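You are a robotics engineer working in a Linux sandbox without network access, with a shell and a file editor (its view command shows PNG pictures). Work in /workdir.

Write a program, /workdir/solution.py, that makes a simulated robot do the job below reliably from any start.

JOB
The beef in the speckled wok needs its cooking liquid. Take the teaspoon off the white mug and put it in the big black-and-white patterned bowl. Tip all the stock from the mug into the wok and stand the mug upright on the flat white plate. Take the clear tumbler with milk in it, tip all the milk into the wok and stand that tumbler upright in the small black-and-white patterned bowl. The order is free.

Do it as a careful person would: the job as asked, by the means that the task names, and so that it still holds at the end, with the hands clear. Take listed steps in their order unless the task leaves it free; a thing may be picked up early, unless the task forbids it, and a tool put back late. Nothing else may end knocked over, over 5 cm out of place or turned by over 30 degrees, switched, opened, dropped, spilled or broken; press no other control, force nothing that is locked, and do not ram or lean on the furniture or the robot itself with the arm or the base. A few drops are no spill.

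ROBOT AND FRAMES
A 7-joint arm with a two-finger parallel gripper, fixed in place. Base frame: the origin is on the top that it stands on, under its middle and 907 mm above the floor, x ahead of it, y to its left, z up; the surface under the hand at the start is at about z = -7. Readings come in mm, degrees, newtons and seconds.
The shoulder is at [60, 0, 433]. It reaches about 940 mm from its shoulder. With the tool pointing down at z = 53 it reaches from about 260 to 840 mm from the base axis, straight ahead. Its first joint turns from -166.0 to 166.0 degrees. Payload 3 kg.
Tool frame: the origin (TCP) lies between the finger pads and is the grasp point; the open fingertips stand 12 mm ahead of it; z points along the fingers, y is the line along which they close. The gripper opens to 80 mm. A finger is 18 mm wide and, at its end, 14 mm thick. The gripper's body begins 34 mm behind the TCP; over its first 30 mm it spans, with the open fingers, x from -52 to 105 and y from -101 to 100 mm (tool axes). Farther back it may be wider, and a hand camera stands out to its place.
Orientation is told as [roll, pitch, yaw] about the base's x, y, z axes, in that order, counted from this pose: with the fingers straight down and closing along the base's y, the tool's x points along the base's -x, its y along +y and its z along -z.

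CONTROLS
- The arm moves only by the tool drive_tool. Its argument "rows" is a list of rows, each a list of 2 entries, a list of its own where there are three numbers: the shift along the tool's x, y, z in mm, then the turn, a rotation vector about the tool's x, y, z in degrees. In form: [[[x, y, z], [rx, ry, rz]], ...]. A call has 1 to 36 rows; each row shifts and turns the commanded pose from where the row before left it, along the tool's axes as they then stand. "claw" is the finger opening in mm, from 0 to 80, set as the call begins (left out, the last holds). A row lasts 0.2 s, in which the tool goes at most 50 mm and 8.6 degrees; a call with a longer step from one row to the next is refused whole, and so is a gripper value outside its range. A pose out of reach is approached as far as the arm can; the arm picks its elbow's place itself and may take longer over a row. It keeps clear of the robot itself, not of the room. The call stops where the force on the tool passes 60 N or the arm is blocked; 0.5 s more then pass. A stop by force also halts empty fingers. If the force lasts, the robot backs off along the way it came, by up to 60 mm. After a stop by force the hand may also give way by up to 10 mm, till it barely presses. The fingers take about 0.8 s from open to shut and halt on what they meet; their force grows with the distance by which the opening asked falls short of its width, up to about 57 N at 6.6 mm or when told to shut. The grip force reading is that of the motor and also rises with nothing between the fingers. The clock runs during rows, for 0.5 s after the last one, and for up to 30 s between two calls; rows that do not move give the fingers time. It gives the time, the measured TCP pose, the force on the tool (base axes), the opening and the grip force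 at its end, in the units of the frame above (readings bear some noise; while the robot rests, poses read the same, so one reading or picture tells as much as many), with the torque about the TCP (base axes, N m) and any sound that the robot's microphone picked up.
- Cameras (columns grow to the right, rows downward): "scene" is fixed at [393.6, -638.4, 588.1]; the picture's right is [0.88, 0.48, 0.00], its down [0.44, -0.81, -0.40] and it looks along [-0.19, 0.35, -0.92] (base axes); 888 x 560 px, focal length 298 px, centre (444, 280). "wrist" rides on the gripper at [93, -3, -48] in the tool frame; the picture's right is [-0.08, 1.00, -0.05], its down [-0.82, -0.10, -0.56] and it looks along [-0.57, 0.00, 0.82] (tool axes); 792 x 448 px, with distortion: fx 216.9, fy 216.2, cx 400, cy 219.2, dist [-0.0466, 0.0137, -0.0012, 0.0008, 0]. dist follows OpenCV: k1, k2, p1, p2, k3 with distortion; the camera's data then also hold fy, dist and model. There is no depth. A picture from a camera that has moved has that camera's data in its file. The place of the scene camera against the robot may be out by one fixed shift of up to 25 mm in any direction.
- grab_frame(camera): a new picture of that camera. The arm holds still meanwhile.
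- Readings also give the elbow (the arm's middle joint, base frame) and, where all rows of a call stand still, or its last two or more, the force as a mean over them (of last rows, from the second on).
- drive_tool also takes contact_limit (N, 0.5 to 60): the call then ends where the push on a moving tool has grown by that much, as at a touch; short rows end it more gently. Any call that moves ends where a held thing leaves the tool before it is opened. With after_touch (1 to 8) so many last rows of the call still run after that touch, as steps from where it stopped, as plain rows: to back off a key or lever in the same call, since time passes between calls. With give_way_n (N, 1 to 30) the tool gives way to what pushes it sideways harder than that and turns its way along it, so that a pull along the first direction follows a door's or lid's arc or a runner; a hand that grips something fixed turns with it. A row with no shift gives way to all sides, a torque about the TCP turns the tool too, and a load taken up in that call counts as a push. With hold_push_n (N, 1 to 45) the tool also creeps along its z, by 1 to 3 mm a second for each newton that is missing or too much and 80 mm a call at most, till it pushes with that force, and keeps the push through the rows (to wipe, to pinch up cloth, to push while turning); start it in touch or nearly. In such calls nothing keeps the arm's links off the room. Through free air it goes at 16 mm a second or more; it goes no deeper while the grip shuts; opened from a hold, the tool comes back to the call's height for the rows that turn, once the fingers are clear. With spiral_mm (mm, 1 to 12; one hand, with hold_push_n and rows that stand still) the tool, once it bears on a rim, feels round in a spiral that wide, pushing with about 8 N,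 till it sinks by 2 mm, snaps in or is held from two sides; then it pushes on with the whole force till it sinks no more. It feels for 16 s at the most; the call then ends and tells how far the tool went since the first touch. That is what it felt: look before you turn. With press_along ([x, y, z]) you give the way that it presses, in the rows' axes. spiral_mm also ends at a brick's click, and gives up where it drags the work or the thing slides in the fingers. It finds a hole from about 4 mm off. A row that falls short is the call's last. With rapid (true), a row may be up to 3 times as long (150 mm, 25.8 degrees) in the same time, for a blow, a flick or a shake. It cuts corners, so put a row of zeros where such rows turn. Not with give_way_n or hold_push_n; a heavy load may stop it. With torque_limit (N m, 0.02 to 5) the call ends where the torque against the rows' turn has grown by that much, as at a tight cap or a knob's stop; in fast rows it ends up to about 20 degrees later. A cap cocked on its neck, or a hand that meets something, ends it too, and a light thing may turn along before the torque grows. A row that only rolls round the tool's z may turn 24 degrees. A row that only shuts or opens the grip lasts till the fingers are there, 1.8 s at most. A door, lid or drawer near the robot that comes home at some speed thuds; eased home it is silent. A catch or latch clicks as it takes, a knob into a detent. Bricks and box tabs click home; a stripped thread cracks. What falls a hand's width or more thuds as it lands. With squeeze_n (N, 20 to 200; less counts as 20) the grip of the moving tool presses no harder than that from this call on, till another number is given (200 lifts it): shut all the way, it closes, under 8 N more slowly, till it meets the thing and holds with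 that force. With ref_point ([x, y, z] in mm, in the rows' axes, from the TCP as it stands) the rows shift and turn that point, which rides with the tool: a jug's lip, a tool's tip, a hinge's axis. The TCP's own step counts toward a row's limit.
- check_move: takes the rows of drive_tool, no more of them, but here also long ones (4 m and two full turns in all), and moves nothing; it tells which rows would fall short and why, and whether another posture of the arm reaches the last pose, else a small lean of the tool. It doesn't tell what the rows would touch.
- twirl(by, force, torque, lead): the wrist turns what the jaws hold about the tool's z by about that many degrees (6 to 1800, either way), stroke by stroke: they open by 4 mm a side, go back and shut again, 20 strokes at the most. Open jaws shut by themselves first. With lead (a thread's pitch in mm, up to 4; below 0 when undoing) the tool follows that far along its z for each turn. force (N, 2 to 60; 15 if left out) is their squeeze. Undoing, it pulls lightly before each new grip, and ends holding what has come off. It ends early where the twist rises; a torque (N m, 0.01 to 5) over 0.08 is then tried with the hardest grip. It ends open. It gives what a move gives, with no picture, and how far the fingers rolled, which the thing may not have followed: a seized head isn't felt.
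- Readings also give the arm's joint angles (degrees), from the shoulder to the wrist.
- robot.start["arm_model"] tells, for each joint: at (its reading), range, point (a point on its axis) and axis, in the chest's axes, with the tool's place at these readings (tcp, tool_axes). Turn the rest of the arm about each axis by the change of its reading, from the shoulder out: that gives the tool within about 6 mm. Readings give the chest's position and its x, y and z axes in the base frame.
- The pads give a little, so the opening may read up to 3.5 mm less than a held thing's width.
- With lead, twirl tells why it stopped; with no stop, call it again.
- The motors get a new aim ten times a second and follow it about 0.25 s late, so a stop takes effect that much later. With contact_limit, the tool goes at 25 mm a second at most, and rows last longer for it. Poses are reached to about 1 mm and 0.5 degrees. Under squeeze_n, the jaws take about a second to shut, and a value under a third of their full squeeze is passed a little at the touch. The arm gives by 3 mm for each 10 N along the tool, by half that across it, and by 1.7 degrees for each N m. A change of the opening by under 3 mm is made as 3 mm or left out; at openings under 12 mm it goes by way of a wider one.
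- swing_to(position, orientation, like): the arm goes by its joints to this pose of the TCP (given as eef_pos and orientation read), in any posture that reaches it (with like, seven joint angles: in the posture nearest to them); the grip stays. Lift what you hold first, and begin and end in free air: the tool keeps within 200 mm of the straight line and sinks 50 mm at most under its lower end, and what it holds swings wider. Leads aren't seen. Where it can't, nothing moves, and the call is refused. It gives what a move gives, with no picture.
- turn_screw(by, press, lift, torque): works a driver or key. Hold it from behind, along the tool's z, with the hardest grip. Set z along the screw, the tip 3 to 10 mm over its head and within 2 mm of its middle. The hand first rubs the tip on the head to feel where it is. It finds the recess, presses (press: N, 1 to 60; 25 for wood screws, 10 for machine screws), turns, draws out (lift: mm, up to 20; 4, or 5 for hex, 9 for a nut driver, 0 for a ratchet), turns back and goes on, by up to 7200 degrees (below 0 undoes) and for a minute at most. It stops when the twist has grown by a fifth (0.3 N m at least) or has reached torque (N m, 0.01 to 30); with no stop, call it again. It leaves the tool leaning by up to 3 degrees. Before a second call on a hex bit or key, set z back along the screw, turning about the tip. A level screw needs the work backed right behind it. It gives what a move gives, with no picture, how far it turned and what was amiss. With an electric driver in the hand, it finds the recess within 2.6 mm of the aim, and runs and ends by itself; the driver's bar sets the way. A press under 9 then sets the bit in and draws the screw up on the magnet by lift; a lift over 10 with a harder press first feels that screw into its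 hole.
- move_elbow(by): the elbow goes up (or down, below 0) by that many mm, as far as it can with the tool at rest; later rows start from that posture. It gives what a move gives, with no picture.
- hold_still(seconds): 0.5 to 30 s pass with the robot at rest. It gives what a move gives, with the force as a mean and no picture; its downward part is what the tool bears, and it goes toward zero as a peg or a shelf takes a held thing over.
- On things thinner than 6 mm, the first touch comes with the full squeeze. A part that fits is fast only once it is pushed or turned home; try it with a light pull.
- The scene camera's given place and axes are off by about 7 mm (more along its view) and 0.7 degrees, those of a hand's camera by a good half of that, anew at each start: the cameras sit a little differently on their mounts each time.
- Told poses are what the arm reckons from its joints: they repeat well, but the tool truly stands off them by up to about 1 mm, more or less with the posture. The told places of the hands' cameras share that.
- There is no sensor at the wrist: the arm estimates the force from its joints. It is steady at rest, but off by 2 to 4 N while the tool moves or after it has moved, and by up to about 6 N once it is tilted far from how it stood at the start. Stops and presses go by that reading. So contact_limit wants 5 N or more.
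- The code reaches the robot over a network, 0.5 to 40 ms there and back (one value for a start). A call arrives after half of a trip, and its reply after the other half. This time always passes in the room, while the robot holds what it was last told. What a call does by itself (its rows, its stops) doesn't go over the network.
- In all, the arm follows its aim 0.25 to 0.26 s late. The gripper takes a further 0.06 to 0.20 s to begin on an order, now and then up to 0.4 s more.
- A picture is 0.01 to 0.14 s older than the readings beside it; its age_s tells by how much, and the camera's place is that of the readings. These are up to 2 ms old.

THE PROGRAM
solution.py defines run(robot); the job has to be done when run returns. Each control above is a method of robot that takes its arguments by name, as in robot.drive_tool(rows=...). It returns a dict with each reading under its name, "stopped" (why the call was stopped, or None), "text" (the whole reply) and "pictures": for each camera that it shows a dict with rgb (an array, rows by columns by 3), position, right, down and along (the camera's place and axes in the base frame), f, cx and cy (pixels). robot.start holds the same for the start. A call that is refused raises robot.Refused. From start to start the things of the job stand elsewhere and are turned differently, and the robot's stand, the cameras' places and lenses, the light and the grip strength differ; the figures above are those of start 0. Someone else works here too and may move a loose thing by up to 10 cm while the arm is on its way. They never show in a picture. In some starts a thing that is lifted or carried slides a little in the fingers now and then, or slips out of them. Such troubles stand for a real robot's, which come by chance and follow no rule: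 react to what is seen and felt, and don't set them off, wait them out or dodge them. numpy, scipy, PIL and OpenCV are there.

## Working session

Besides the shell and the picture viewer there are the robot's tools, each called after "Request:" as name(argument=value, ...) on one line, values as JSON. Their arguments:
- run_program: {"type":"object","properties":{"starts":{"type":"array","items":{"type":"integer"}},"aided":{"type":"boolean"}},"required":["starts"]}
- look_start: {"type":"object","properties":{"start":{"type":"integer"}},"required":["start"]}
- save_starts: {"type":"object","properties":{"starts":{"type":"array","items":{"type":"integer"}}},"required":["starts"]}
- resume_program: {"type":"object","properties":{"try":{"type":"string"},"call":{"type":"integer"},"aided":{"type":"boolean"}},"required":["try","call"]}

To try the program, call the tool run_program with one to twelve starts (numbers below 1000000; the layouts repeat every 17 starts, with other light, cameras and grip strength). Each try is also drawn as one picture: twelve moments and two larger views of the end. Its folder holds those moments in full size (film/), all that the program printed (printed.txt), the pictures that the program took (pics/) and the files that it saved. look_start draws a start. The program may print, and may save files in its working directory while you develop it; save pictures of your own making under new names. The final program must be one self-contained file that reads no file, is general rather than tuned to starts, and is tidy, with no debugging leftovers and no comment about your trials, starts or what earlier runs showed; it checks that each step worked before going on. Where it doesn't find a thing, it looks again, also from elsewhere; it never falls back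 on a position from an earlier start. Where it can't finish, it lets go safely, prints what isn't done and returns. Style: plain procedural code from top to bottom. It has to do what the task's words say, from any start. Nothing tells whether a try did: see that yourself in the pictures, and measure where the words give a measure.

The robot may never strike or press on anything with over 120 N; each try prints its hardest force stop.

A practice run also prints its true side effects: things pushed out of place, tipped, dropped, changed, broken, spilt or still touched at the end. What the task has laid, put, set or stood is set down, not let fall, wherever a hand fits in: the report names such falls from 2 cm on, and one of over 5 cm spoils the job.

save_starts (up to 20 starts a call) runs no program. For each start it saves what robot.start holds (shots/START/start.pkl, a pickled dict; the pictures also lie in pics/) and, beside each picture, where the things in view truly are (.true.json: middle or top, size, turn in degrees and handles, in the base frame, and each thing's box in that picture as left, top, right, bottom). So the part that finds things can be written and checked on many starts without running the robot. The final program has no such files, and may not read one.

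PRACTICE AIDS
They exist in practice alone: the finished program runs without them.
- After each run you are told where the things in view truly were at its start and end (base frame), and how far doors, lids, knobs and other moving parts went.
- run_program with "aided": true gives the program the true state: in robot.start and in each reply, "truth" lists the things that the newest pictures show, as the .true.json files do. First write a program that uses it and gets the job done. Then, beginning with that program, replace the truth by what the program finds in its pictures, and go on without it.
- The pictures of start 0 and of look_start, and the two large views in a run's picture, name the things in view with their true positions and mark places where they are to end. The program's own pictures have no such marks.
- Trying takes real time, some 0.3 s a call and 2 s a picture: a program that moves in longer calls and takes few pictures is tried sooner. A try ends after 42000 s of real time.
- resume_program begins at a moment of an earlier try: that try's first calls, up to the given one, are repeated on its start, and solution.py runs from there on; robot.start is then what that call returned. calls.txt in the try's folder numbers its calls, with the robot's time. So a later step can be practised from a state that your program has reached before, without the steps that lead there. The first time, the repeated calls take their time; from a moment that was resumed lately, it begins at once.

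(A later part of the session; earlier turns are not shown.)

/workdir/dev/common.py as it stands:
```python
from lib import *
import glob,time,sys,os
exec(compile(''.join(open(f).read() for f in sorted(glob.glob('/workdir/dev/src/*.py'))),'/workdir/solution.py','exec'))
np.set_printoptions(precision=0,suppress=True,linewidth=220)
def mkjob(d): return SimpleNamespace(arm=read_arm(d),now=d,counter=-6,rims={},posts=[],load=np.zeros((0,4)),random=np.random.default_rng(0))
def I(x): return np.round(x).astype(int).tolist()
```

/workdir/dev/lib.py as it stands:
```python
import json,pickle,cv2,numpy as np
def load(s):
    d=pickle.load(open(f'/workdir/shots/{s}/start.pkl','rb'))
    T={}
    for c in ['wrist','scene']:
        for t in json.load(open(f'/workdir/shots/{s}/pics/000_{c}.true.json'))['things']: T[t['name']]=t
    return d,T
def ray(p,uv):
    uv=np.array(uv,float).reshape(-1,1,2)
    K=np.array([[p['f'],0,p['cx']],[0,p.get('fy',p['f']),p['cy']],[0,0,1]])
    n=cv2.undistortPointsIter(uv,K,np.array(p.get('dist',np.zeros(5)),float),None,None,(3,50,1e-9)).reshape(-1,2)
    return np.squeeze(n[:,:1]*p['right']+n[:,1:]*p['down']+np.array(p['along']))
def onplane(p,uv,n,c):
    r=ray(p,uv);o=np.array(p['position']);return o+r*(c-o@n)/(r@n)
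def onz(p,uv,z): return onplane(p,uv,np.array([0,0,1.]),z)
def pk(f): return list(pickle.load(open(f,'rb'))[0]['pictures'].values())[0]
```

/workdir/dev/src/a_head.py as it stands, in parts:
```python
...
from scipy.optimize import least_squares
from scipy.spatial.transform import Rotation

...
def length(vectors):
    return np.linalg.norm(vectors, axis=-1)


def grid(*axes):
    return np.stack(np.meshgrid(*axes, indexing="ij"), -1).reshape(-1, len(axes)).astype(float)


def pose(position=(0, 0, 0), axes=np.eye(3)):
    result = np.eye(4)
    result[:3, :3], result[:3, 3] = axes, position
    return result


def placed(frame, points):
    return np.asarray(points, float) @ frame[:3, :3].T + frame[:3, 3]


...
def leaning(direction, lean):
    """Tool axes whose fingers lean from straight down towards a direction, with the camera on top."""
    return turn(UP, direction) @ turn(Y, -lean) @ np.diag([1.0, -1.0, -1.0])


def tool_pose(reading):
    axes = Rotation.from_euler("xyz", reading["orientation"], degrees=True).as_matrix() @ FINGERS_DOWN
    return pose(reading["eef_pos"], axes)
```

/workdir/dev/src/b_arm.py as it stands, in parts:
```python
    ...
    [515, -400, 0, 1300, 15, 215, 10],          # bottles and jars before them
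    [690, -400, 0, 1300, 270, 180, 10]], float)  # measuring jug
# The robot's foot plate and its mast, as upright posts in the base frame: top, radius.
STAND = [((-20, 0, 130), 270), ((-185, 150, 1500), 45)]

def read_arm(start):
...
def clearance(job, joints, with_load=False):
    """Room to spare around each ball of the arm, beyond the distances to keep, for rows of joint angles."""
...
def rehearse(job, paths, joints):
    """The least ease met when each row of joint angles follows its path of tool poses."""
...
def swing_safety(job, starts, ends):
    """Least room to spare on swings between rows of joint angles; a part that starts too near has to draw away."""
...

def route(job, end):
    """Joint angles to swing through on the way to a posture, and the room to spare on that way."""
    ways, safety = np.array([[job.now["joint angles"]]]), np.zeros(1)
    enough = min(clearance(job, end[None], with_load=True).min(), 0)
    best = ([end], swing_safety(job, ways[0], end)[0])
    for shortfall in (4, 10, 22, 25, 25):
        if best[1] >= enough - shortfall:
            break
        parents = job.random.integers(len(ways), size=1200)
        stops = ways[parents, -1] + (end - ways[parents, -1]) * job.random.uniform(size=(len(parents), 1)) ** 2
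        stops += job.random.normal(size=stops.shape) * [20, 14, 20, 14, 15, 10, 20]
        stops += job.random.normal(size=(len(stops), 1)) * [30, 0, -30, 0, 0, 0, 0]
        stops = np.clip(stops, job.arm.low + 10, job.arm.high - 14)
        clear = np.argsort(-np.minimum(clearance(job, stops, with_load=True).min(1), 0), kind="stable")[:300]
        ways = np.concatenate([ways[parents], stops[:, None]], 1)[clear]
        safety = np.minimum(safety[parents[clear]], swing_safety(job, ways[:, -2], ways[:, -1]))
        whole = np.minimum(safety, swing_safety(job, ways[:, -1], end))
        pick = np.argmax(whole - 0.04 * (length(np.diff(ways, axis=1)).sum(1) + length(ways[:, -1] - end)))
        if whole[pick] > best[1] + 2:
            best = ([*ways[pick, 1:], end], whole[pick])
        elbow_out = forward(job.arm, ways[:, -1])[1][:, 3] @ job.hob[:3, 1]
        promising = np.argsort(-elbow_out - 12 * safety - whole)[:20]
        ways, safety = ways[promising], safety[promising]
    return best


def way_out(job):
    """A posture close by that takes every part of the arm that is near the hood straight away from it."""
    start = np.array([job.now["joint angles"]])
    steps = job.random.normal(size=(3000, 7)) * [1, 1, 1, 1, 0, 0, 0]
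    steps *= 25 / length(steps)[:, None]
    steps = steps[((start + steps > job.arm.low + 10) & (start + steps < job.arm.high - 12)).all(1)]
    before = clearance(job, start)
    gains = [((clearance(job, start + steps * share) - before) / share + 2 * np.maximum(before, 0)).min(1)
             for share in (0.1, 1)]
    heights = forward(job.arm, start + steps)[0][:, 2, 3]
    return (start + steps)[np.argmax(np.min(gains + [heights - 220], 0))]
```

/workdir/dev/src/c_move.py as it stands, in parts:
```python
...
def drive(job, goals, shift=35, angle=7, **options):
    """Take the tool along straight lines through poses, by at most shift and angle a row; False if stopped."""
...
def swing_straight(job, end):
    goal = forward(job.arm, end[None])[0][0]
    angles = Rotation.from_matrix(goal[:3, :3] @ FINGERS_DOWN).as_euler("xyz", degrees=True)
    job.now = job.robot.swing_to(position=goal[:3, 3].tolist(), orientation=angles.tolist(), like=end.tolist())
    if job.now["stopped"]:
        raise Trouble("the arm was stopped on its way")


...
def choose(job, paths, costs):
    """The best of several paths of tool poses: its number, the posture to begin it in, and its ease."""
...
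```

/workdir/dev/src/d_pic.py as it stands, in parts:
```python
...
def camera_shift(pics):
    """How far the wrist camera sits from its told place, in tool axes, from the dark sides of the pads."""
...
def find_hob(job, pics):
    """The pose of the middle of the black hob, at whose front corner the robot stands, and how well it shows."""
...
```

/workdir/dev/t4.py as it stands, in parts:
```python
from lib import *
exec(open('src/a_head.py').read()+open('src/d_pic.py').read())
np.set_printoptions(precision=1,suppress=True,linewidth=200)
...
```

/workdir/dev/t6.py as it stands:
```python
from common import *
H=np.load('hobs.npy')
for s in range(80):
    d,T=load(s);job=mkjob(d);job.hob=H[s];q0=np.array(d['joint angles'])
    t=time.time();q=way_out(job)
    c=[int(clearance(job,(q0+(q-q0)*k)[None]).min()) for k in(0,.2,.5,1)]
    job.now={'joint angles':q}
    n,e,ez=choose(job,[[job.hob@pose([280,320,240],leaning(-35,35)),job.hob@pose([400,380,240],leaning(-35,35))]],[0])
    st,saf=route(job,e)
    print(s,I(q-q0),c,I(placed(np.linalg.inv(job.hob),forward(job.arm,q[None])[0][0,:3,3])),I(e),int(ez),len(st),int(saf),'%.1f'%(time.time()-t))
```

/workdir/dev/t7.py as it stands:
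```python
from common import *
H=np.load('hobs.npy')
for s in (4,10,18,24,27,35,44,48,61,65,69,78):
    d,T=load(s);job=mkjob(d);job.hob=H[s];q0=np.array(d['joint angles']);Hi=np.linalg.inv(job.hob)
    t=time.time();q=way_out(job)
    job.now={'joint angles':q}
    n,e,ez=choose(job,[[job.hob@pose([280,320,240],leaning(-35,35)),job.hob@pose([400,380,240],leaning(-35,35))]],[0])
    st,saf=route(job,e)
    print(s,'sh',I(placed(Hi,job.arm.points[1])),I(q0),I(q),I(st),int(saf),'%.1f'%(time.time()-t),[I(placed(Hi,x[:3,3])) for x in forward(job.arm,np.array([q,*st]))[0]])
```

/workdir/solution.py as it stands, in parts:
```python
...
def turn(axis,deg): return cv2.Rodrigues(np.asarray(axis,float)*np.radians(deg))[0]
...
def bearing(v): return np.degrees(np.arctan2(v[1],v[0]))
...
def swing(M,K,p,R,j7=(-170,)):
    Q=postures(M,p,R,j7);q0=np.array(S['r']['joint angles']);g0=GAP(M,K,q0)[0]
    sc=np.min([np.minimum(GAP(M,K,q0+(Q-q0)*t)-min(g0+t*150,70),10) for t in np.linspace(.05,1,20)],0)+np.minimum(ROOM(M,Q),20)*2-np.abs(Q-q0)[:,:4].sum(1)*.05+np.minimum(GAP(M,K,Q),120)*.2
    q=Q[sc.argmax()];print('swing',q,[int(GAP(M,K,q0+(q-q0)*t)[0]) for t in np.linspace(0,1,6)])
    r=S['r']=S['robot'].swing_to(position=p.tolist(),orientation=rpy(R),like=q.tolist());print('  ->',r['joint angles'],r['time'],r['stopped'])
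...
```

```bash
cd /workdir/dev && cat > t8.py <<'E'
from common import *
from scipy import ndimage as nd
from scipy.sparse.csgraph import dijkstra
from scipy.sparse import coo_matrix
from scipy.spatial import cKDTree
H=np.load('hobs.npy')
for s in (24,48,61,65,44):
  for j4 in (160,168):
    d,T=load(s);job=mkjob(d);job.hob=H[s];q0=np.array(d['joint angles']);Hi=np.linalg.inv(job.hob)
    n,e,ez=choose(job,[[job.hob@pose([280,320,240],leaning(-35,35)),job.hob@pose([400,380,240],leaning(-35,35))]],[0])
    t=time.time()
    G=grid(range(-156,157,8),range(-88,89,8),range(-156,157,8));Q=np.c_[G,np.tile([j4,*q0[4:]],(len(G),1))]
    c=clearance(job,Q).min(1)
    tr=cKDTree(G);a,b=tr.query_pairs(14,output_type='ndarray').T
    pen=1+np.exp(-np.clip(c,-150,50)/6)
    W=coo_matrix((length(G[a]-G[b])*(pen[a]+pen[b]),(a,b)),shape=(len(G),)*2)
    i0=tr.query(q0[:3])[1];D,P=dijkstra(W,False,i0,True)
    for ee in (e[:3],np.array([e[0]-180,-e[1],e[2]+180])):
        i=tr.query(ee)[1];path=[]
        while i>=0: path.append(i);i=P[i]
        path=path[::-1];print(s,j4,'%.1f'%(time.time()-t),I(q0[:4]),int(c[path].min()),' '.join('%d,%d,%d:%d'%(*G[i],c[i]) for i in path[::2]))
E
python t8.py
```

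```text
24 160 1.5 [-13, -46, -56, 159] 8 -12,-48,-60:15 4,-64,-76:60 20,-64,-76:64 36,-72,-84:92 52,-72,-84:46 68,-72,-84:24 84,-72,-84:24 100,-72,-84:24 116,-72,-84:24 132,-72,-84:24 148,-64,-84:11 156,-48,-84:21 156,-32,-84:13 156,-16,-84:8 140,0,-76:21 124,16,-60:72 108,16,-60:81 92,16,-60:85 76,16,-60:63 60,24,-52:67 44,24,-52:36
24 160 1.5 [-13, -46, -56, 159] -16 -12,-48,-60:15 -28,-32,-68:24 -44,-24,-68:11 -60,-24,-60:10 -76,-24,-52:18 -92,-40,-36:29 -108,-48,-20:22 -124,-48,-4:3 -124,-48,12:-16 -108,-48,28:3 -108,-48,44:24 -108,-48,60:62 -108,-48,76:111 -116,-40,92:117 -124,-40,108:116 -140,-32,124:51
24 168 1.1 [-13, -46, -56, 159] 4 -12,-48,-60:24 4,-64,-60:46 20,-72,-52:10 36,-80,-36:6 20,-80,-20:6 20,-80,-4:33 20,-64,12:45 20,-48,28:27 20,-32,44:6 20,-16,36:8 28,0,20:21 36,8,4:31 36,8,-12:19 36,16,-28:18 36,32,-44:20
24 168 1.1 [-13, -46, -56, 159] 3 -12,-48,-60:24 -28,-40,-60:26 -44,-32,-60:3 -60,-24,-60:10 -76,-24,-44:11 -92,-40,-28:26 -92,-48,-12:17 -92,-48,4:12 -92,-48,20:25 -92,-48,36:50 -92,-48,52:88 -92,-48,68:135 -100,-48,84:160 -116,-48,100:133 -132,-32,116:56 -140,-32,132:27
48 160 1.1 [-23, -57, -48, 161] -13 -20,-56,-52:-13 -4,-56,-68:18 12,-64,-76:50 28,-72,-84:64 44,-72,-84:31 60,-72,-84:24 76,-72,-84:24 92,-72,-84:24 108,-72,-84:24 124,-72,-84:24 140,-72,-84:32 148,-56,-84:14 148,-40,-84:23 148,-24,-84:11 132,-8,-84:16 116,8,-68:61 100,8,-68:64 84,16,-60:93 68,16,-60:65 52,24,-52:67 36,24,-52:34
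48 160 1.1 [-23, -57, -48, 161] -13 -20,-56,-52:-13 -20,-48,-68:10 -36,-32,-76:4 -52,-24,-76:-3 -68,-24,-68:-1 -84,-24,-60:23 -100,-40,-44:35 -116,-48,-28:35 -132,-48,-12:26 -140,-48,4:1 -124,-48,20:-3 -116,-48,36:12 -116,-48,52:38 -116,-48,68:79 -124,-40,84:82 -124,-40,100:129 -124,-40,116:101 -140,-24,132:50
48 168 1.1 [-23, -57, -48, 161] -6 -20,-56,-52:-6 -4,-56,-68:24 12,-64,-76:54 28,-72,-84:64 44,-72,-84:31 60,-72,-84:24 76,-72,-84:24 92,-72,-84:24 108,-72,-84:24 124,-72,-84:24 140,-72,-84:32 148,-56,-84:14 148,-40,-84:23 148,-24,-84:11 132,-8,-84:16 116,8,-68:61 100,8,-68:64 84,16,-60:63 68,16,-60:63 52,24,-52:55 36,24,-52:34
48 168 1.1 [-23, -57, -48, 161] -6 -20,-56,-52:-6 -20,-48,-68:10 -36,-32,-76:4 -52,-24,-76:-3 -68,-24,-60:0 -84,-32,-52:18 -100,-48,-36:56 -100,-48,-20:38 -100,-48,-4:26 -100,-48,12:26 -100,-48,28:40 -100,-48,44:68 -100,-48,60:108 -100,-48,76:156 -100,-48,92:160 -116,-40,108:107 -132,-24,124:60
61 160 1.1 [33, -50, -51, 150] -23 36,-48,-52:-21 28,-48,-60:12 12,-48,-60:28 -4,-48,-60:46 -20,-40,-60:32 -36,-32,-52:31 -52,-32,-44:8 -68,-32,-36:7 -84,-32,-44:20 -100,-32,-52:26 -116,-24,-60:5 -116,-8,-60:-18 -124,8,-44:-23 -116,24,-44:0 -100,32,-44:12 -84,40,-52:23 -68,56,-60:38 -52,56,-60:37 -36,64,-60:32 -20,64,-60:33 -4,64,-60:39 12,64,-60:39 28,64,-60:39 44,64,-60:39 60,64,-60:50 76,48,-52:32 92,32,-52:22
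61 160 1.1 [33, -50, -51, 150] -23 36,-48,-52:-21 28,-48,-60:12 12,-48,-60:28 -4,-48,-60:46 -20,-40,-60:32 -36,-32,-52:31 -52,-32,-44:8 -68,-32,-36:7 -84,-32,-44:20 -100,-32,-52:26 -116,-24,-60:5 -116,-8,-60:-18 -124,8,-44:-23 -116,24,-44:0 -100,32,-44:12 -84,40,-52:23 -68,56,-60:38 -52,56,-60:37 -36,64,-60:32 -20,64,-60:33 -4,64,-60:39 12,64,-60:39 28,64,-60:39 44,64,-60:39 60,56,-52:24 76,40,-36:7 84,24,-20:11 92,16,-4:23 84,16,12:20 76,16,28:14 60,24,44:8 52,16,60:-5 44,0,60:-20 36,-16,60:-6 20,-16,76:11 4,-16,84:16 -12,-16,92:15 -28,-16,100:25 -44,-24,116:21 -60,-32,124:49 -76,-32,124:49
61 168 1.1 [33, -50, -51, 150] -20 36,-48,-52:-6 44,-64,-52:25 60,-72,-52:27 76,-72,-52:19 92,-80,-52:13 108,-88,-36:11 108,-88,-20:0 92,-88,-4:5 84,-80,12:23 68,-64,28:50 52,-48,44:39 36,-32,60:12 36,-16,60:-6 44,0,60:-20 52,16,60:-5 68,16,44:8 76,16,28:14 84,16,12:18 92,16,-4:21 92,24,-20:17 92,32,-36:24 92,32,-52:22
61 168 1.1 [33, -50, -51, 150] -6 36,-48,-52:-6 20,-48,-52:13 4,-48,-52:25 -12,-40,-52:29 -28,-32,-52:26 -44,-32,-44:20 -60,-32,-36:10 -76,-40,-28:6 -92,-56,-20:23 -92,-64,-4:17 -92,-64,12:-5 -76,-64,28:6 -76,-64,44:20 -76,-64,60:52 -76,-64,76:94 -76,-64,92:94 -76,-48,108:89 -84,-32,124:29
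65 160 1.1 [7, -42, -80, 137] -30 4,-40,-84:-30 12,-56,-84:30 28,-72,-92:81 44,-72,-92:45 60,-72,-92:35 76,-72,-92:35 92,-72,-92:35 108,-72,-92:35 124,-72,-92:35 140,-64,-92:15 148,-48,-92:24 148,-32,-92:16 140,-16,-84:11 124,0,-68:38 108,8,-60:67 92,8,-60:69 76,16,-52:84 60,16,-52:63 44,24,-44:48
65 160 1.1 [7, -42, -80, 137] -30 4,-40,-84:-30 -4,-48,-84:27 -20,-40,-76:21 -36,-32,-76:4 -52,-24,-68:0 -68,-24,-60:6 -84,-24,-52:20 -100,-40,-36:32 -116,-48,-20:27 -132,-48,-4:10 -140,-48,12:-4 -124,-48,20:0 -116,-48,36:15 -116,-48,52:39 -116,-48,68:79 -124,-40,84:82 -124,-40,100:131 -124,-40,116:97 -140,-24,132:52
65 168 1.1 [7, -42, -80, 137] -30 4,-40,-84:-30 12,-56,-76:25 28,-72,-60:28 36,-80,-44:20 36,-88,-28:11 20,-88,-12:17 20,-88,4:33 20,-72,20:57 20,-56,36:18 20,-40,52:11 20,-24,44:17 20,-8,28:26 28,0,12:38 36,8,-4:36 36,8,-20:26 36,16,-36:29
65 168 1.1 [7, -42, -80, 137] -30 4,-40,-84:-30 -4,-48,-84:27 -20,-40,-76:21 -36,-32,-76:4 -52,-24,-68:0 -68,-24,-60:6 -84,-32,-44:20 -100,-48,-28:55 -100,-48,-12:35 -100,-48,4:29 -100,-48,20:35 -100,-48,36:55 -100,-48,52:88 -100,-48,68:132 -100,-48,84:160 -116,-40,100:119 -132,-24,116:54 -140,-24,132:35
44 160 1.1 [-29, -34, 26, 154] -45 -28,-32,28:-45 -28,-40,36:4 -20,-32,52:17 -4,-24,60:11 12,-24,60:10 28,-24,60:9 36,-8,60:-10 52,8,52:-9 68,16,36:2 84,8,20:3 100,8,4:8 100,8,-12:8 100,16,-28:14 100,24,-44:14
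44 160 1.1 [-29, -34, 26, 154] -45 -28,-32,28:-45 -28,-40,36:4 -36,-40,52:27 -52,-40,68:45 -60,-40,84:61 -68,-32,100:49 -84,-32,116:25
44 168 1.1 [-29, -34, 26, 154] -27 -28,-32,28:-27 -28,-32,44:13 -12,-24,60:17 4,-24,60:6 20,-24,60:13 36,-16,60:0 44,0,60:-15 52,16,52:-3 68,16,36:0 84,8,20:3 100,8,4:8 108,8,-12:10 108,16,-28:5 108,16,-44:12 92,32,-52:5
44 168 1.1 [-29, -34, 26, 154] -27 -28,-32,28:-27 -28,-32,44:13 -36,-32,60:46 -44,-32,76:58 -60,-32,92:55 -76,-32,108:28 -84,-32,124:8
```

```bash
cd /workdir/dev && python - <<'E'
f='src/b_arm.py';s=open(f).read()
i=s.index('def route');j=s.index('def way_out')
s=s[:i]+'''def cheapest_way(nodes, links, costs, first, last):
    """The nodes after the first on the cheapest way through a graph."""
    before = dijkstra(csr_matrix((costs, links), (len(nodes),) * 2), indices=first, return_predecessors=True)[1]
    way = []
    while last != first:
        way, last = [nodes[last]] + way, before[last]
    return way


def folded_way(job, start, end):
    """Postures with the elbow folded that lead round the hood from one posture towards another."""
    upper = grid(range(-152, 153, 8), range(-88, 89, 8), range(-152, 153, 8)) + job.random.uniform(-4, 4, 3)
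    nodes = np.hstack([upper, np.tile(start[3:], (len(upper), 1))])
    nodes[:, 3] = job.random.uniform(157, 165)
    nodes[:, 5] = np.maximum(20 - upper[:, 1] * np.cos(np.radians(upper[:, 2])), -20)
    toll = 1 + np.exp(-np.clip(clearance(job, nodes, with_load=True).min(1), -150, 50) / 6)
    tree = cKDTree(upper)
    pairs = tree.query_pairs(14, output_type="ndarray")
    one, other = links = np.vstack([pairs, pairs[:, ::-1]]).T
    return cheapest_way(nodes, links, length(upper[one] - upper[other]) * toll[other],
                        *tree.query([start[:3], end[:3]])[1])


def route(job, end):
    """Joint angles to swing through on the way to a posture, and the room to spare on that way."""
    start = np.array(job.now["joint angles"])
    enough = min(clearance(job, end[None], with_load=True).min(), 0) - 5
    best = ([end], swing_safety(job, start[None], end)[0])
    if best[1] < enough:
        stops = start + (end - start) * job.random.uniform(0.1, 0.9, (900, 1))
        stops += job.random.normal(size=stops.shape) * [22, 14, 22, 14, 15, 10, 20]
        stops = np.clip(stops, job.arm.low + 10, job.arm.high - 14)
        stops = stops[np.argsort(-np.minimum(clearance(job, stops, with_load=True).min(1), 5), kind="stable")[:250]]
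        safety = np.minimum(swing_safety(job, start[None], stops), swing_safety(job, stops, end))
        pick = np.argmax(np.minimum(safety, 3) - 0.05 * (length(stops - start) + length(stops - end)))
        best = max(best, ([stops[pick], end], safety[pick]), key=lambda way: way[1])
    if best[1] < enough:
        folded = folded_way(job, start, end)[::-2][::-1]
        unfolding = [np.r_[stop[:3], (stop[3:] + end[3:]) / 2] for stop in folded[-6:]]
        nodes = np.array([start, *folded, *unfolding, end])
        one, other = links = np.triu_indices(len(nodes), 1)
        costs = 1 + (np.minimum(swing_safety(job, nodes[one], nodes[other]), 0) / 8) ** 2
        stops = cheapest_way(nodes, links, costs, 0, len(nodes) - 1)
        safety = swing_safety(job, np.array([start] + stops[:-1]), np.array(stops)).min()
        best = max(best, (stops, safety), key=lambda way: way[1])
    return best


'''+s[j:]
s=s.replace("# The robot's foot plate and its mast","# The robot's foot plate, column and mast").replace("((-20, 0, 130), 270), ","((-20, 0, 130), 270), ((60, 0, 330), 120), ")
open(f,'w').write(s)
f='src/a_head.py';s=open(f).read()
s=s.replace("from scipy.spatial.transform","from scipy.sparse import csr_matrix\nfrom scipy.sparse.csgraph import dijkstra\nfrom scipy.spatial import cKDTree\nfrom scipy.spatial.transform")
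open(f,'w').write(s)
E
python t7.py;  python t6.py | awk '{print $1,$(NF-3),$(NF-2),$(NF-1),$NF}' | paste - - - - - - - -
```

```text
4 sh [-261, 410, 439] [-2, -50, -82, 133, -55, 69, -53] [4, -72, -83, 144, -55, 69, -53] [[72, -68, -98, 162, -55, 10, -53], [104, -60, -98, 162, -55, 11, -53], [112, -28, -90, 162, -55, 20, -53], [88, 4, -82, 151, -52, 3, -74], [4, 32, -62, 140, -50, -13, -96]] -1 2.3 [[100, 207, 319], [-6, 752, 343], [-214, 824, 311], [-217, 781, 234], [21, 804, 287], [280, 320, 240]]
10 sh [-284, 353, 439] [5, -33, 49, 134, 26, 70, 40] [30, -33, 44, 131, 26, 70, 40] [[32, -28, 62, 162, 26, 33, 40], [56, 20, 46, 162, 26, 6, 40], [96, 32, -53, 141, -3, -7, -131]] -20 2.2 [[56, 647, 511], [-5, 590, 284], [-144, 662, 138], [280, 320, 240]]
18 sh [-258, 373, 439] [21, -26, 19, 150, 10, 55, 33] [3, -36, 32, 157, 10, 55, 33] [[32, -12, 54, 162, 10, 27, 33], [48, 4, 46, 162, 10, 17, 33], [93, 29, -54, 146, 3, -11, -139]] -6 2.1 [[91, 325, 385], [14, 610, 242], [-58, 668, 191], [280, 320, 240]]
24 sh [-299, 404, 439] [-13, -46, -56, 159, -44, 60, -34] [0, -57, -74, 162, -44, 60, -34] [[96, -68, -98, 162, -44, 10, -34], [144, -60, -98, 162, -44, 11, -34], [152, -12, -98, 162, -44, 18, -34], [36, 31, -47, 138, -5, -9, -136]] -4 2.2 [[-99, 158, 302], [38, 670, 337], [-259, 822, 307], [-167, 737, 203], [280, 320, 240]]
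27 sh [-272, 359, 439] [18, -32, 4, 159, 3, 52, 20] [4, -34, 24, 162, 3, 52, 20] [[32, -28, 62, 162, 3, 33, 20], [56, 20, 46, 162, 3, 6, 20], [97, 31, -53, 143, 3, -8, -137]] -15 2.1 [[38, 243, 359], [16, 584, 289], [-149, 687, 145], [280, 320, 240]]
35 sh [-258, 367, 439] [31, -5, 27, 136, 3, 49, 55] [25, -29, 33, 131, 3, 49, 55] [[32, -12, 62, 162, 3, 26, 55], [64, 20, 30, 154, 4, -4, -41], [94, 30, -54, 146, 4, -10, -138]] -9 2.1 [[213, 543, 573], [-17, 637, 236], [-25, 745, 167], [280, 320, 240]]
44 sh [-284, 359, 439] [-29, -34, 26, 154, 17, 58, -16] [-31, -38, 50, 160, 17, 58, -16] [[16, -20, 70, 162, 17, 27, -16], [64, 20, 46, 162, 17, 6, -16], [95, 31, -53, 141, -3, -7, -132]] -15 2.1 [[-14, 189, 333], [23, 558, 249], [-195, 692, 141], [280, 320, 240]]
48 sh [-233, 419, 439] [-23, -57, -48, 161, -42, 70, -38] [-21, -50, -72, 161, -42, 70, -38] [[72, -76, -74, 162, -42, 41, -38], [136, -76, -74, 162, -42, 41, -38], [152, -60, -74, 162, -42, 36, -38], [136, -12, -74, 162, -42, 23, -38], [38, 25, -49, 150, 9, -15, -150]] 3 2.1 [[-162, 151, 279], [106, 602, 416], [-250, 804, 416], [-344, 790, 361], [-144, 770, 225], [280, 320, 240]]
61 sh [-284, 353, 439] [33, -50, -51, 150, -39, 72, 8] [25, -55, -72, 160, -39, 72, 8] [[-48, -28, -50, 162, -39, 38, 8], [-128, -20, -58, 162, -39, 31, 8], [-128, 12, -58, 162, -39, 14, 8], [-80, 44, -82, 162, -39, 14, 8], [-32, 68, -82, 162, -39, 11, 8], [48, 68, -74, 162, -39, 2, 8], [96, 28, -50, 151, -21, -2, -61], [96, 32, -53, 141, -3, -7, -131]] -22 2.3 [[-215, 78, 297], [-541, 93, 301], [-559, 596, 263], [-498, 626, 172], [-538, 638, 226], [-692, 420, 281], [-375, -33, 216], [170, 341, 169], [280, 320, 240]]
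65 sh [-245, 423, 439] [7, -42, -80, 137, -48, 62, -43] [4, -64, -84, 148, -48, 62, -43] [[80, -68, -98, 162, -48, 10, -43], [144, -60, -98, 162, -48, 11, -43], [136, -12, -82, 162, -48, 22, -43], [36, 26, -47, 147, 9, -14, -151]] -7 2.2 [[-64, 69, 310], [147, 595, 339], [-215, 841, 309], [-109, 758, 218], [280, 320, 240]]
69 sh [-276, 367, 439] [44, -23, 24, 148, 11, 54, 60] [32, -25, 45, 151, 11, 54, 60] [[32, -20, 54, 162, 11, 32, 60], [56, 12, 46, 162, 11, 12, 60], [91, 31, -52, 142, 2, -9, -136]] -9 2.2 [[41, 583, 347], [8, 591, 270], [-139, 692, 165], [280, 320, 240]]
78 sh [-284, 359, 439] [-30, -26, 40, 144, 20, 58, -4] [-31, -37, 56, 160, 20, 58, -4] [[48, 4, 62, 162, 20, 18, -4], [64, 20, 46, 162, 20, 6, -4], [95, 31, -53, 141, -3, -7, -132]] -16 2.0 [[-7, 216, 312], [-155, 692, 195], [-193, 690, 140], [280, 320, 240]]
0 25 2 9 0.6	1 25 2 -5 2.2	2 25 2 9 0.5	3 25 2 0 0.5	4 25 5 -1 2.3	5 24 2 7 0.5	6 25 2 3 0.5	7 25 2 4 0.5
8 24 2 8 0.6	9 24 2 3 0.5	10 25 3 -20 2.4	11 25 1 20 0.2	12 25 2 8 0.5	13 25 1 30 0.2	14 23 2 -2 2.2	15 25 2 -2 0.5
16 21 1 25 0.2	17 25 2 5 0.5	18 25 3 -6 2.2	19 20 2 6 0.5	20 25 2 5 0.5	21 24 2 5 0.5	22 25 2 3 0.5	23 25 2 9 0.5
24 25 4 -4 2.4	25 25 3 -2 2.2	26 25 1 9 0.2	27 25 3 -15 2.2	28 25 2 7 0.5	29 25 2 2 0.5	30 25 2 7 0.5	31 19 2 7 0.5
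32 25 4 -4 2.3	33 25 2 6 0.5	34 25 2 6 0.5	35 25 3 -9 2.1	36 19 2 6 0.5	37 25 2 -2 0.5	38 25 2 0 0.5	39 25 1 22 0.2
40 25 2 3 0.5	41 25 3 5 2.3	42 25 3 -6 2.1	43 25 2 4 0.5	44 25 3 -15 2.3	45 24 2 4 0.6	46 25 2 8 0.6	47 25 2 3 0.6
48 21 5 3 2.7	49 24 2 7 0.6	50 25 2 3 0.5	51 25 2 5 0.5	52 25 2 -1 0.6	53 23 2 5 0.5	54 25 2 4 0.5	55 20 2 3 0.5
56 25 2 8 0.6	57 24 1 1 0.2	58 25 2 -4 0.5	59 25 2 5 0.5	60 23 2 8 0.5	61 25 8 -22 2.5	62 25 2 9 0.6	63 24 2 5 0.5
64 25 2 3 0.5	65 23 4 -7 2.5	66 24 1 -4 0.2	67 25 2 4 0.6	68 24 2 10 0.5	69 25 3 -9 2.4	70 24 2 0 0.6	71 24 2 0 0.6
72 25 2 0 0.5	73 24 2 9 0.6	74 25 2 0 0.6	75 25 2 3 0.6	76 25 3 0 2.5	77 25 2 0 0.6	78 25 3 -16 2.4	79 25 2 4 0.6
```

```bash
cd /workdir/dev && python - <<'E'
f='src/b_arm.py';s=open(f).read()
s=s.replace("    [690, -400, 0, 1300, 270, 180, 10]]","    [-3000, -900, 0, -500, 900, 330, 20],       # whatever stands behind the robot\n    [690, -400, 0, 1300, 270, 180, 10]]")
s=s.replace("uniform(157, 165)","uniform(159, 168)")
open(f,'w').write(s)
E
sed -i 's/(4,10,18,24,27,35,44,48,61,65,69,78)/(61,61,61,24,48)/; s/t=time.time();q=way_out/job.random=np.random.default_rng();t=time.time();q=way_out/' t7.py; python t7.py
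cat > build.sh <<'E'
#!/bin/sh
cd /workdir/dev; cat src/*.py "$@" > ../solution.py; python -m py_compile ../solution.py && wc -l ../solution.py; rm -rf ../__pycache__
E
chmod +x build.sh
cat >> src/d_pic.py <<'E'
def calibrated(job, pic):
    """A picture of the wrist camera with its true place, the tool's pose and the opening added."""
    tool = camera_pose(pic) @ np.linalg.inv(job.camera)
    return dict(pic, tool=tool, opening=job.now["opening"],
                position=pic["position"] + tool[:3, :3] @ job.camera_shift)


def camera_pose(pic):
    axes = Rotation.from_matrix(np.array([pic["right"], pic["down"], pic["along"]]).T)
    return pose(pic["position"], axes.as_matrix())


def look(job):
    return calibrated(job, job.robot.grab_frame(camera="wrist")["pictures"]["wrist"])


E
cat > x1.py <<'E'
import pickle
def run(robot):
    job=SimpleNamespace(robot=robot,arm=read_arm(robot.start),now=robot.start,counter=-6,rims={},posts=[],load=np.zeros((0,4)),random=np.random.default_rng(0),camera=np.linalg.inv(tool_pose(robot.start))@camera_pose(robot.start['pictures']['wrist']),camera_shift=np.zeros(3))
    T={t['name']:t for t in robot.start['truth']};log=[]
    def snap():
        r=robot.grab_frame(camera='wrist');T.update({t['name']:t for t in r['truth']});p=calibrated(job,r['pictures']['wrist']);p['now']={k:v for k,v in job.now.items() if k not in('pictures','truth')};log.append(p)
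        pickle.dump((robot.start,log,T,job.camera_shift),open('log.pkl','wb'));return p
    job.camera_shift,sc=camera_shift([calibrated(job,robot.start['pictures']['wrist'])])
    pics=[calibrated(job,robot.start['pictures']['wrist']),robot.start['pictures']['scene']]
    job.hob,_=find_hob(job,pics)
    job.posts=[(placed(job.hob,[350,150,150]),550)]
    def rep(n,q): print(n,np.round(q),np.round(job.now['joint angles']),int(clearance(job,np.array([job.now['joint angles']])).min()),job.now['time'])
    q=way_out(job);swing_straight(job,q);rep('out',q)
    P=[job.hob@pose([280,320,240],leaning(-35,35)),job.hob@pose([420,340,240],leaning(-35,40))]
    n,q,ez=choose(job,[P],[0]);swing(job,q);rep('survey',q)
    pics.append(snap());drive(job,P[1:]);pics.append(snap())
    h,_=find_hob(job,pics);print('hob moved',np.round((h-job.hob)[:3,3]),bearing(h[:3,0])-bearing(job.hob[:3,0]));job.hob=h;job.posts=[]
    sh=job.arm.points[0]
    def over(n,z,off=(0,0,0),lean=35):
        c=np.array([*T[n]['centre'][:2],z]);a=bearing(c-sh);R=leaning(a,lean)
        return pose(c+turn(UP,a)@off-R@job.camera[:3,3],R)
    P=[over('teaspoon',250,(-20,45,0)),over('teaspoon',250,(-20,-45,0)),over('tumbler',250,(0,0,0),30),over('side plate',270,(-60,70,0))]
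    ez=rehearse(job,np.array([[tool_pose(job.now)]+P]),np.array([job.now['joint angles']]))[0];print('ease',ez)
    if ez<0: n,q,ez=choose(job,[P],[0]);swing(job,q);rep('close',q)
    for p in P: drive(job,[p],45);snap()
E
./build.sh x1.py; python -c "
from lib import *
print({k:v for k,v in load(3)[0]['pictures']['wrist'].items() if k!='rgb'})"
```

```text
61 sh [-284, 353, 439] [33, -50, -51, 150, -39, 72, 8] [36, -58, -71, 161, -39, 72, 8] [[118, -80, -56, 161, -39, 65, 8], [118, -88, -8, 161, -39, 107, 8], [102, -88, 8, 161, -39, 107, 8], [38, -32, 56, 161, -39, 38, 8], [54, 16, 56, 161, -39, 11, 8], [94, 32, -40, 151, -21, -6, -61], [96, 32, -53, 141, -3, -7, -131]] -27 2.8 [[-153, 110, 301], [6, 508, 452], [-107, 413, 544], [-128, 381, 583], [34, 570, 345], [-229, 713, 178], [149, 405, 126], [280, 320, 240]]
61 sh [-284, 353, 439] [33, -50, -51, 150, -39, 72, 8] [27, -58, -71, 162, -39, 72, 8] [[119, -80, -52, 161, -39, 70, 8], [111, -88, -4, 161, -39, 108, 8], [47, -40, 52, 161, -39, 45, 8], [47, 8, 60, 161, -39, 16, 8], [79, 16, 28, 161, -39, 6, 8], [96, 32, -53, 141, -3, -7, -131]] -28 2.6 [[-193, 91, 304], [-10, 508, 455], [-110, 392, 553], [19, 579, 398], [-174, 699, 193], [-208, 694, 148], [280, 320, 240]]
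61 sh [-284, 353, 439] [33, -50, -51, 150, -39, 72, 8] [26, -56, -71, 162, -39, 72, 8] [[-21, -38, -53, 162, -39, 43, 8], [-61, -54, 11, 162, -39, 73, 8], [-53, -54, 27, 162, -39, 68, 8], [-45, -46, 43, 162, -39, 54, 8], [3, -22, 67, 162, -39, 29, 8], [51, 10, 59, 162, -39, 15, 8], [75, 18, 27, 162, -39, 4, 8], [96, 32, -53, 141, -3, -7, -131]] -35 2.5 [[-200, 94, 298], [-401, 3, 333], [-416, 84, 496], [-303, 43, 506], [-143, 26, 448], [81, 449, 271], [-204, 703, 186], [-190, 682, 138], [280, 320, 240]]
24 sh [-299, 404, 439] [-13, -46, -56, 159, -44, 60, -34] [-8, -53, -80, 157, -44, 60, -34] [[29, -73, -50, 167, -44, 67, -34], [21, -81, -2, 167, -44, 101, -34], [21, -33, 46, 167, -44, 43, -34], [21, -17, 38, 167, -44, 34, -34], [36, 31, -47, 138, -5, -9, -136]] -4 2.3 [[-172, 98, 280], [-2, 362, 402], [-110, 323, 516], [-77, 663, 335], [-96, 661, 256], [280, 320, 240]]
48 sh [-233, 419, 439] [-23, -57, -48, 161, -42, 70, -38] [-12, -55, -70, 158, -42, 70, -38] [[70, -75, -83, 165, -42, 29, -38], [134, -75, -83, 165, -42, 29, -38], [150, -59, -83, 165, -42, 27, -38], [134, -11, -83, 165, -42, 21, -38], [38, 25, -49, 150, 9, -15, -150]] 0 2.4 [[-104, 142, 310], [117, 597, 393], [-240, 812, 393], [-328, 791, 331], [-102, 726, 202], [280, 320, 240]]
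513 ../solution.py
{'position': array([371.4, 144.5, 413.8]), 'right': array([-0.0102,  0.9997,  0.0224]), 'down': array([ 0.8704, -0.0022,  0.4923]), 'along': array([ 0.4923,  0.0245, -0.8701]), 'f': 225.8, 'cx': 385.9, 'cy': 226.8, 'fy': 226.2, 'dist': array([-0.0814,  0.0221,  0.0001,  0.0007,  0.    ]), 'model': 'radial', 'age_s': 0.05}
```

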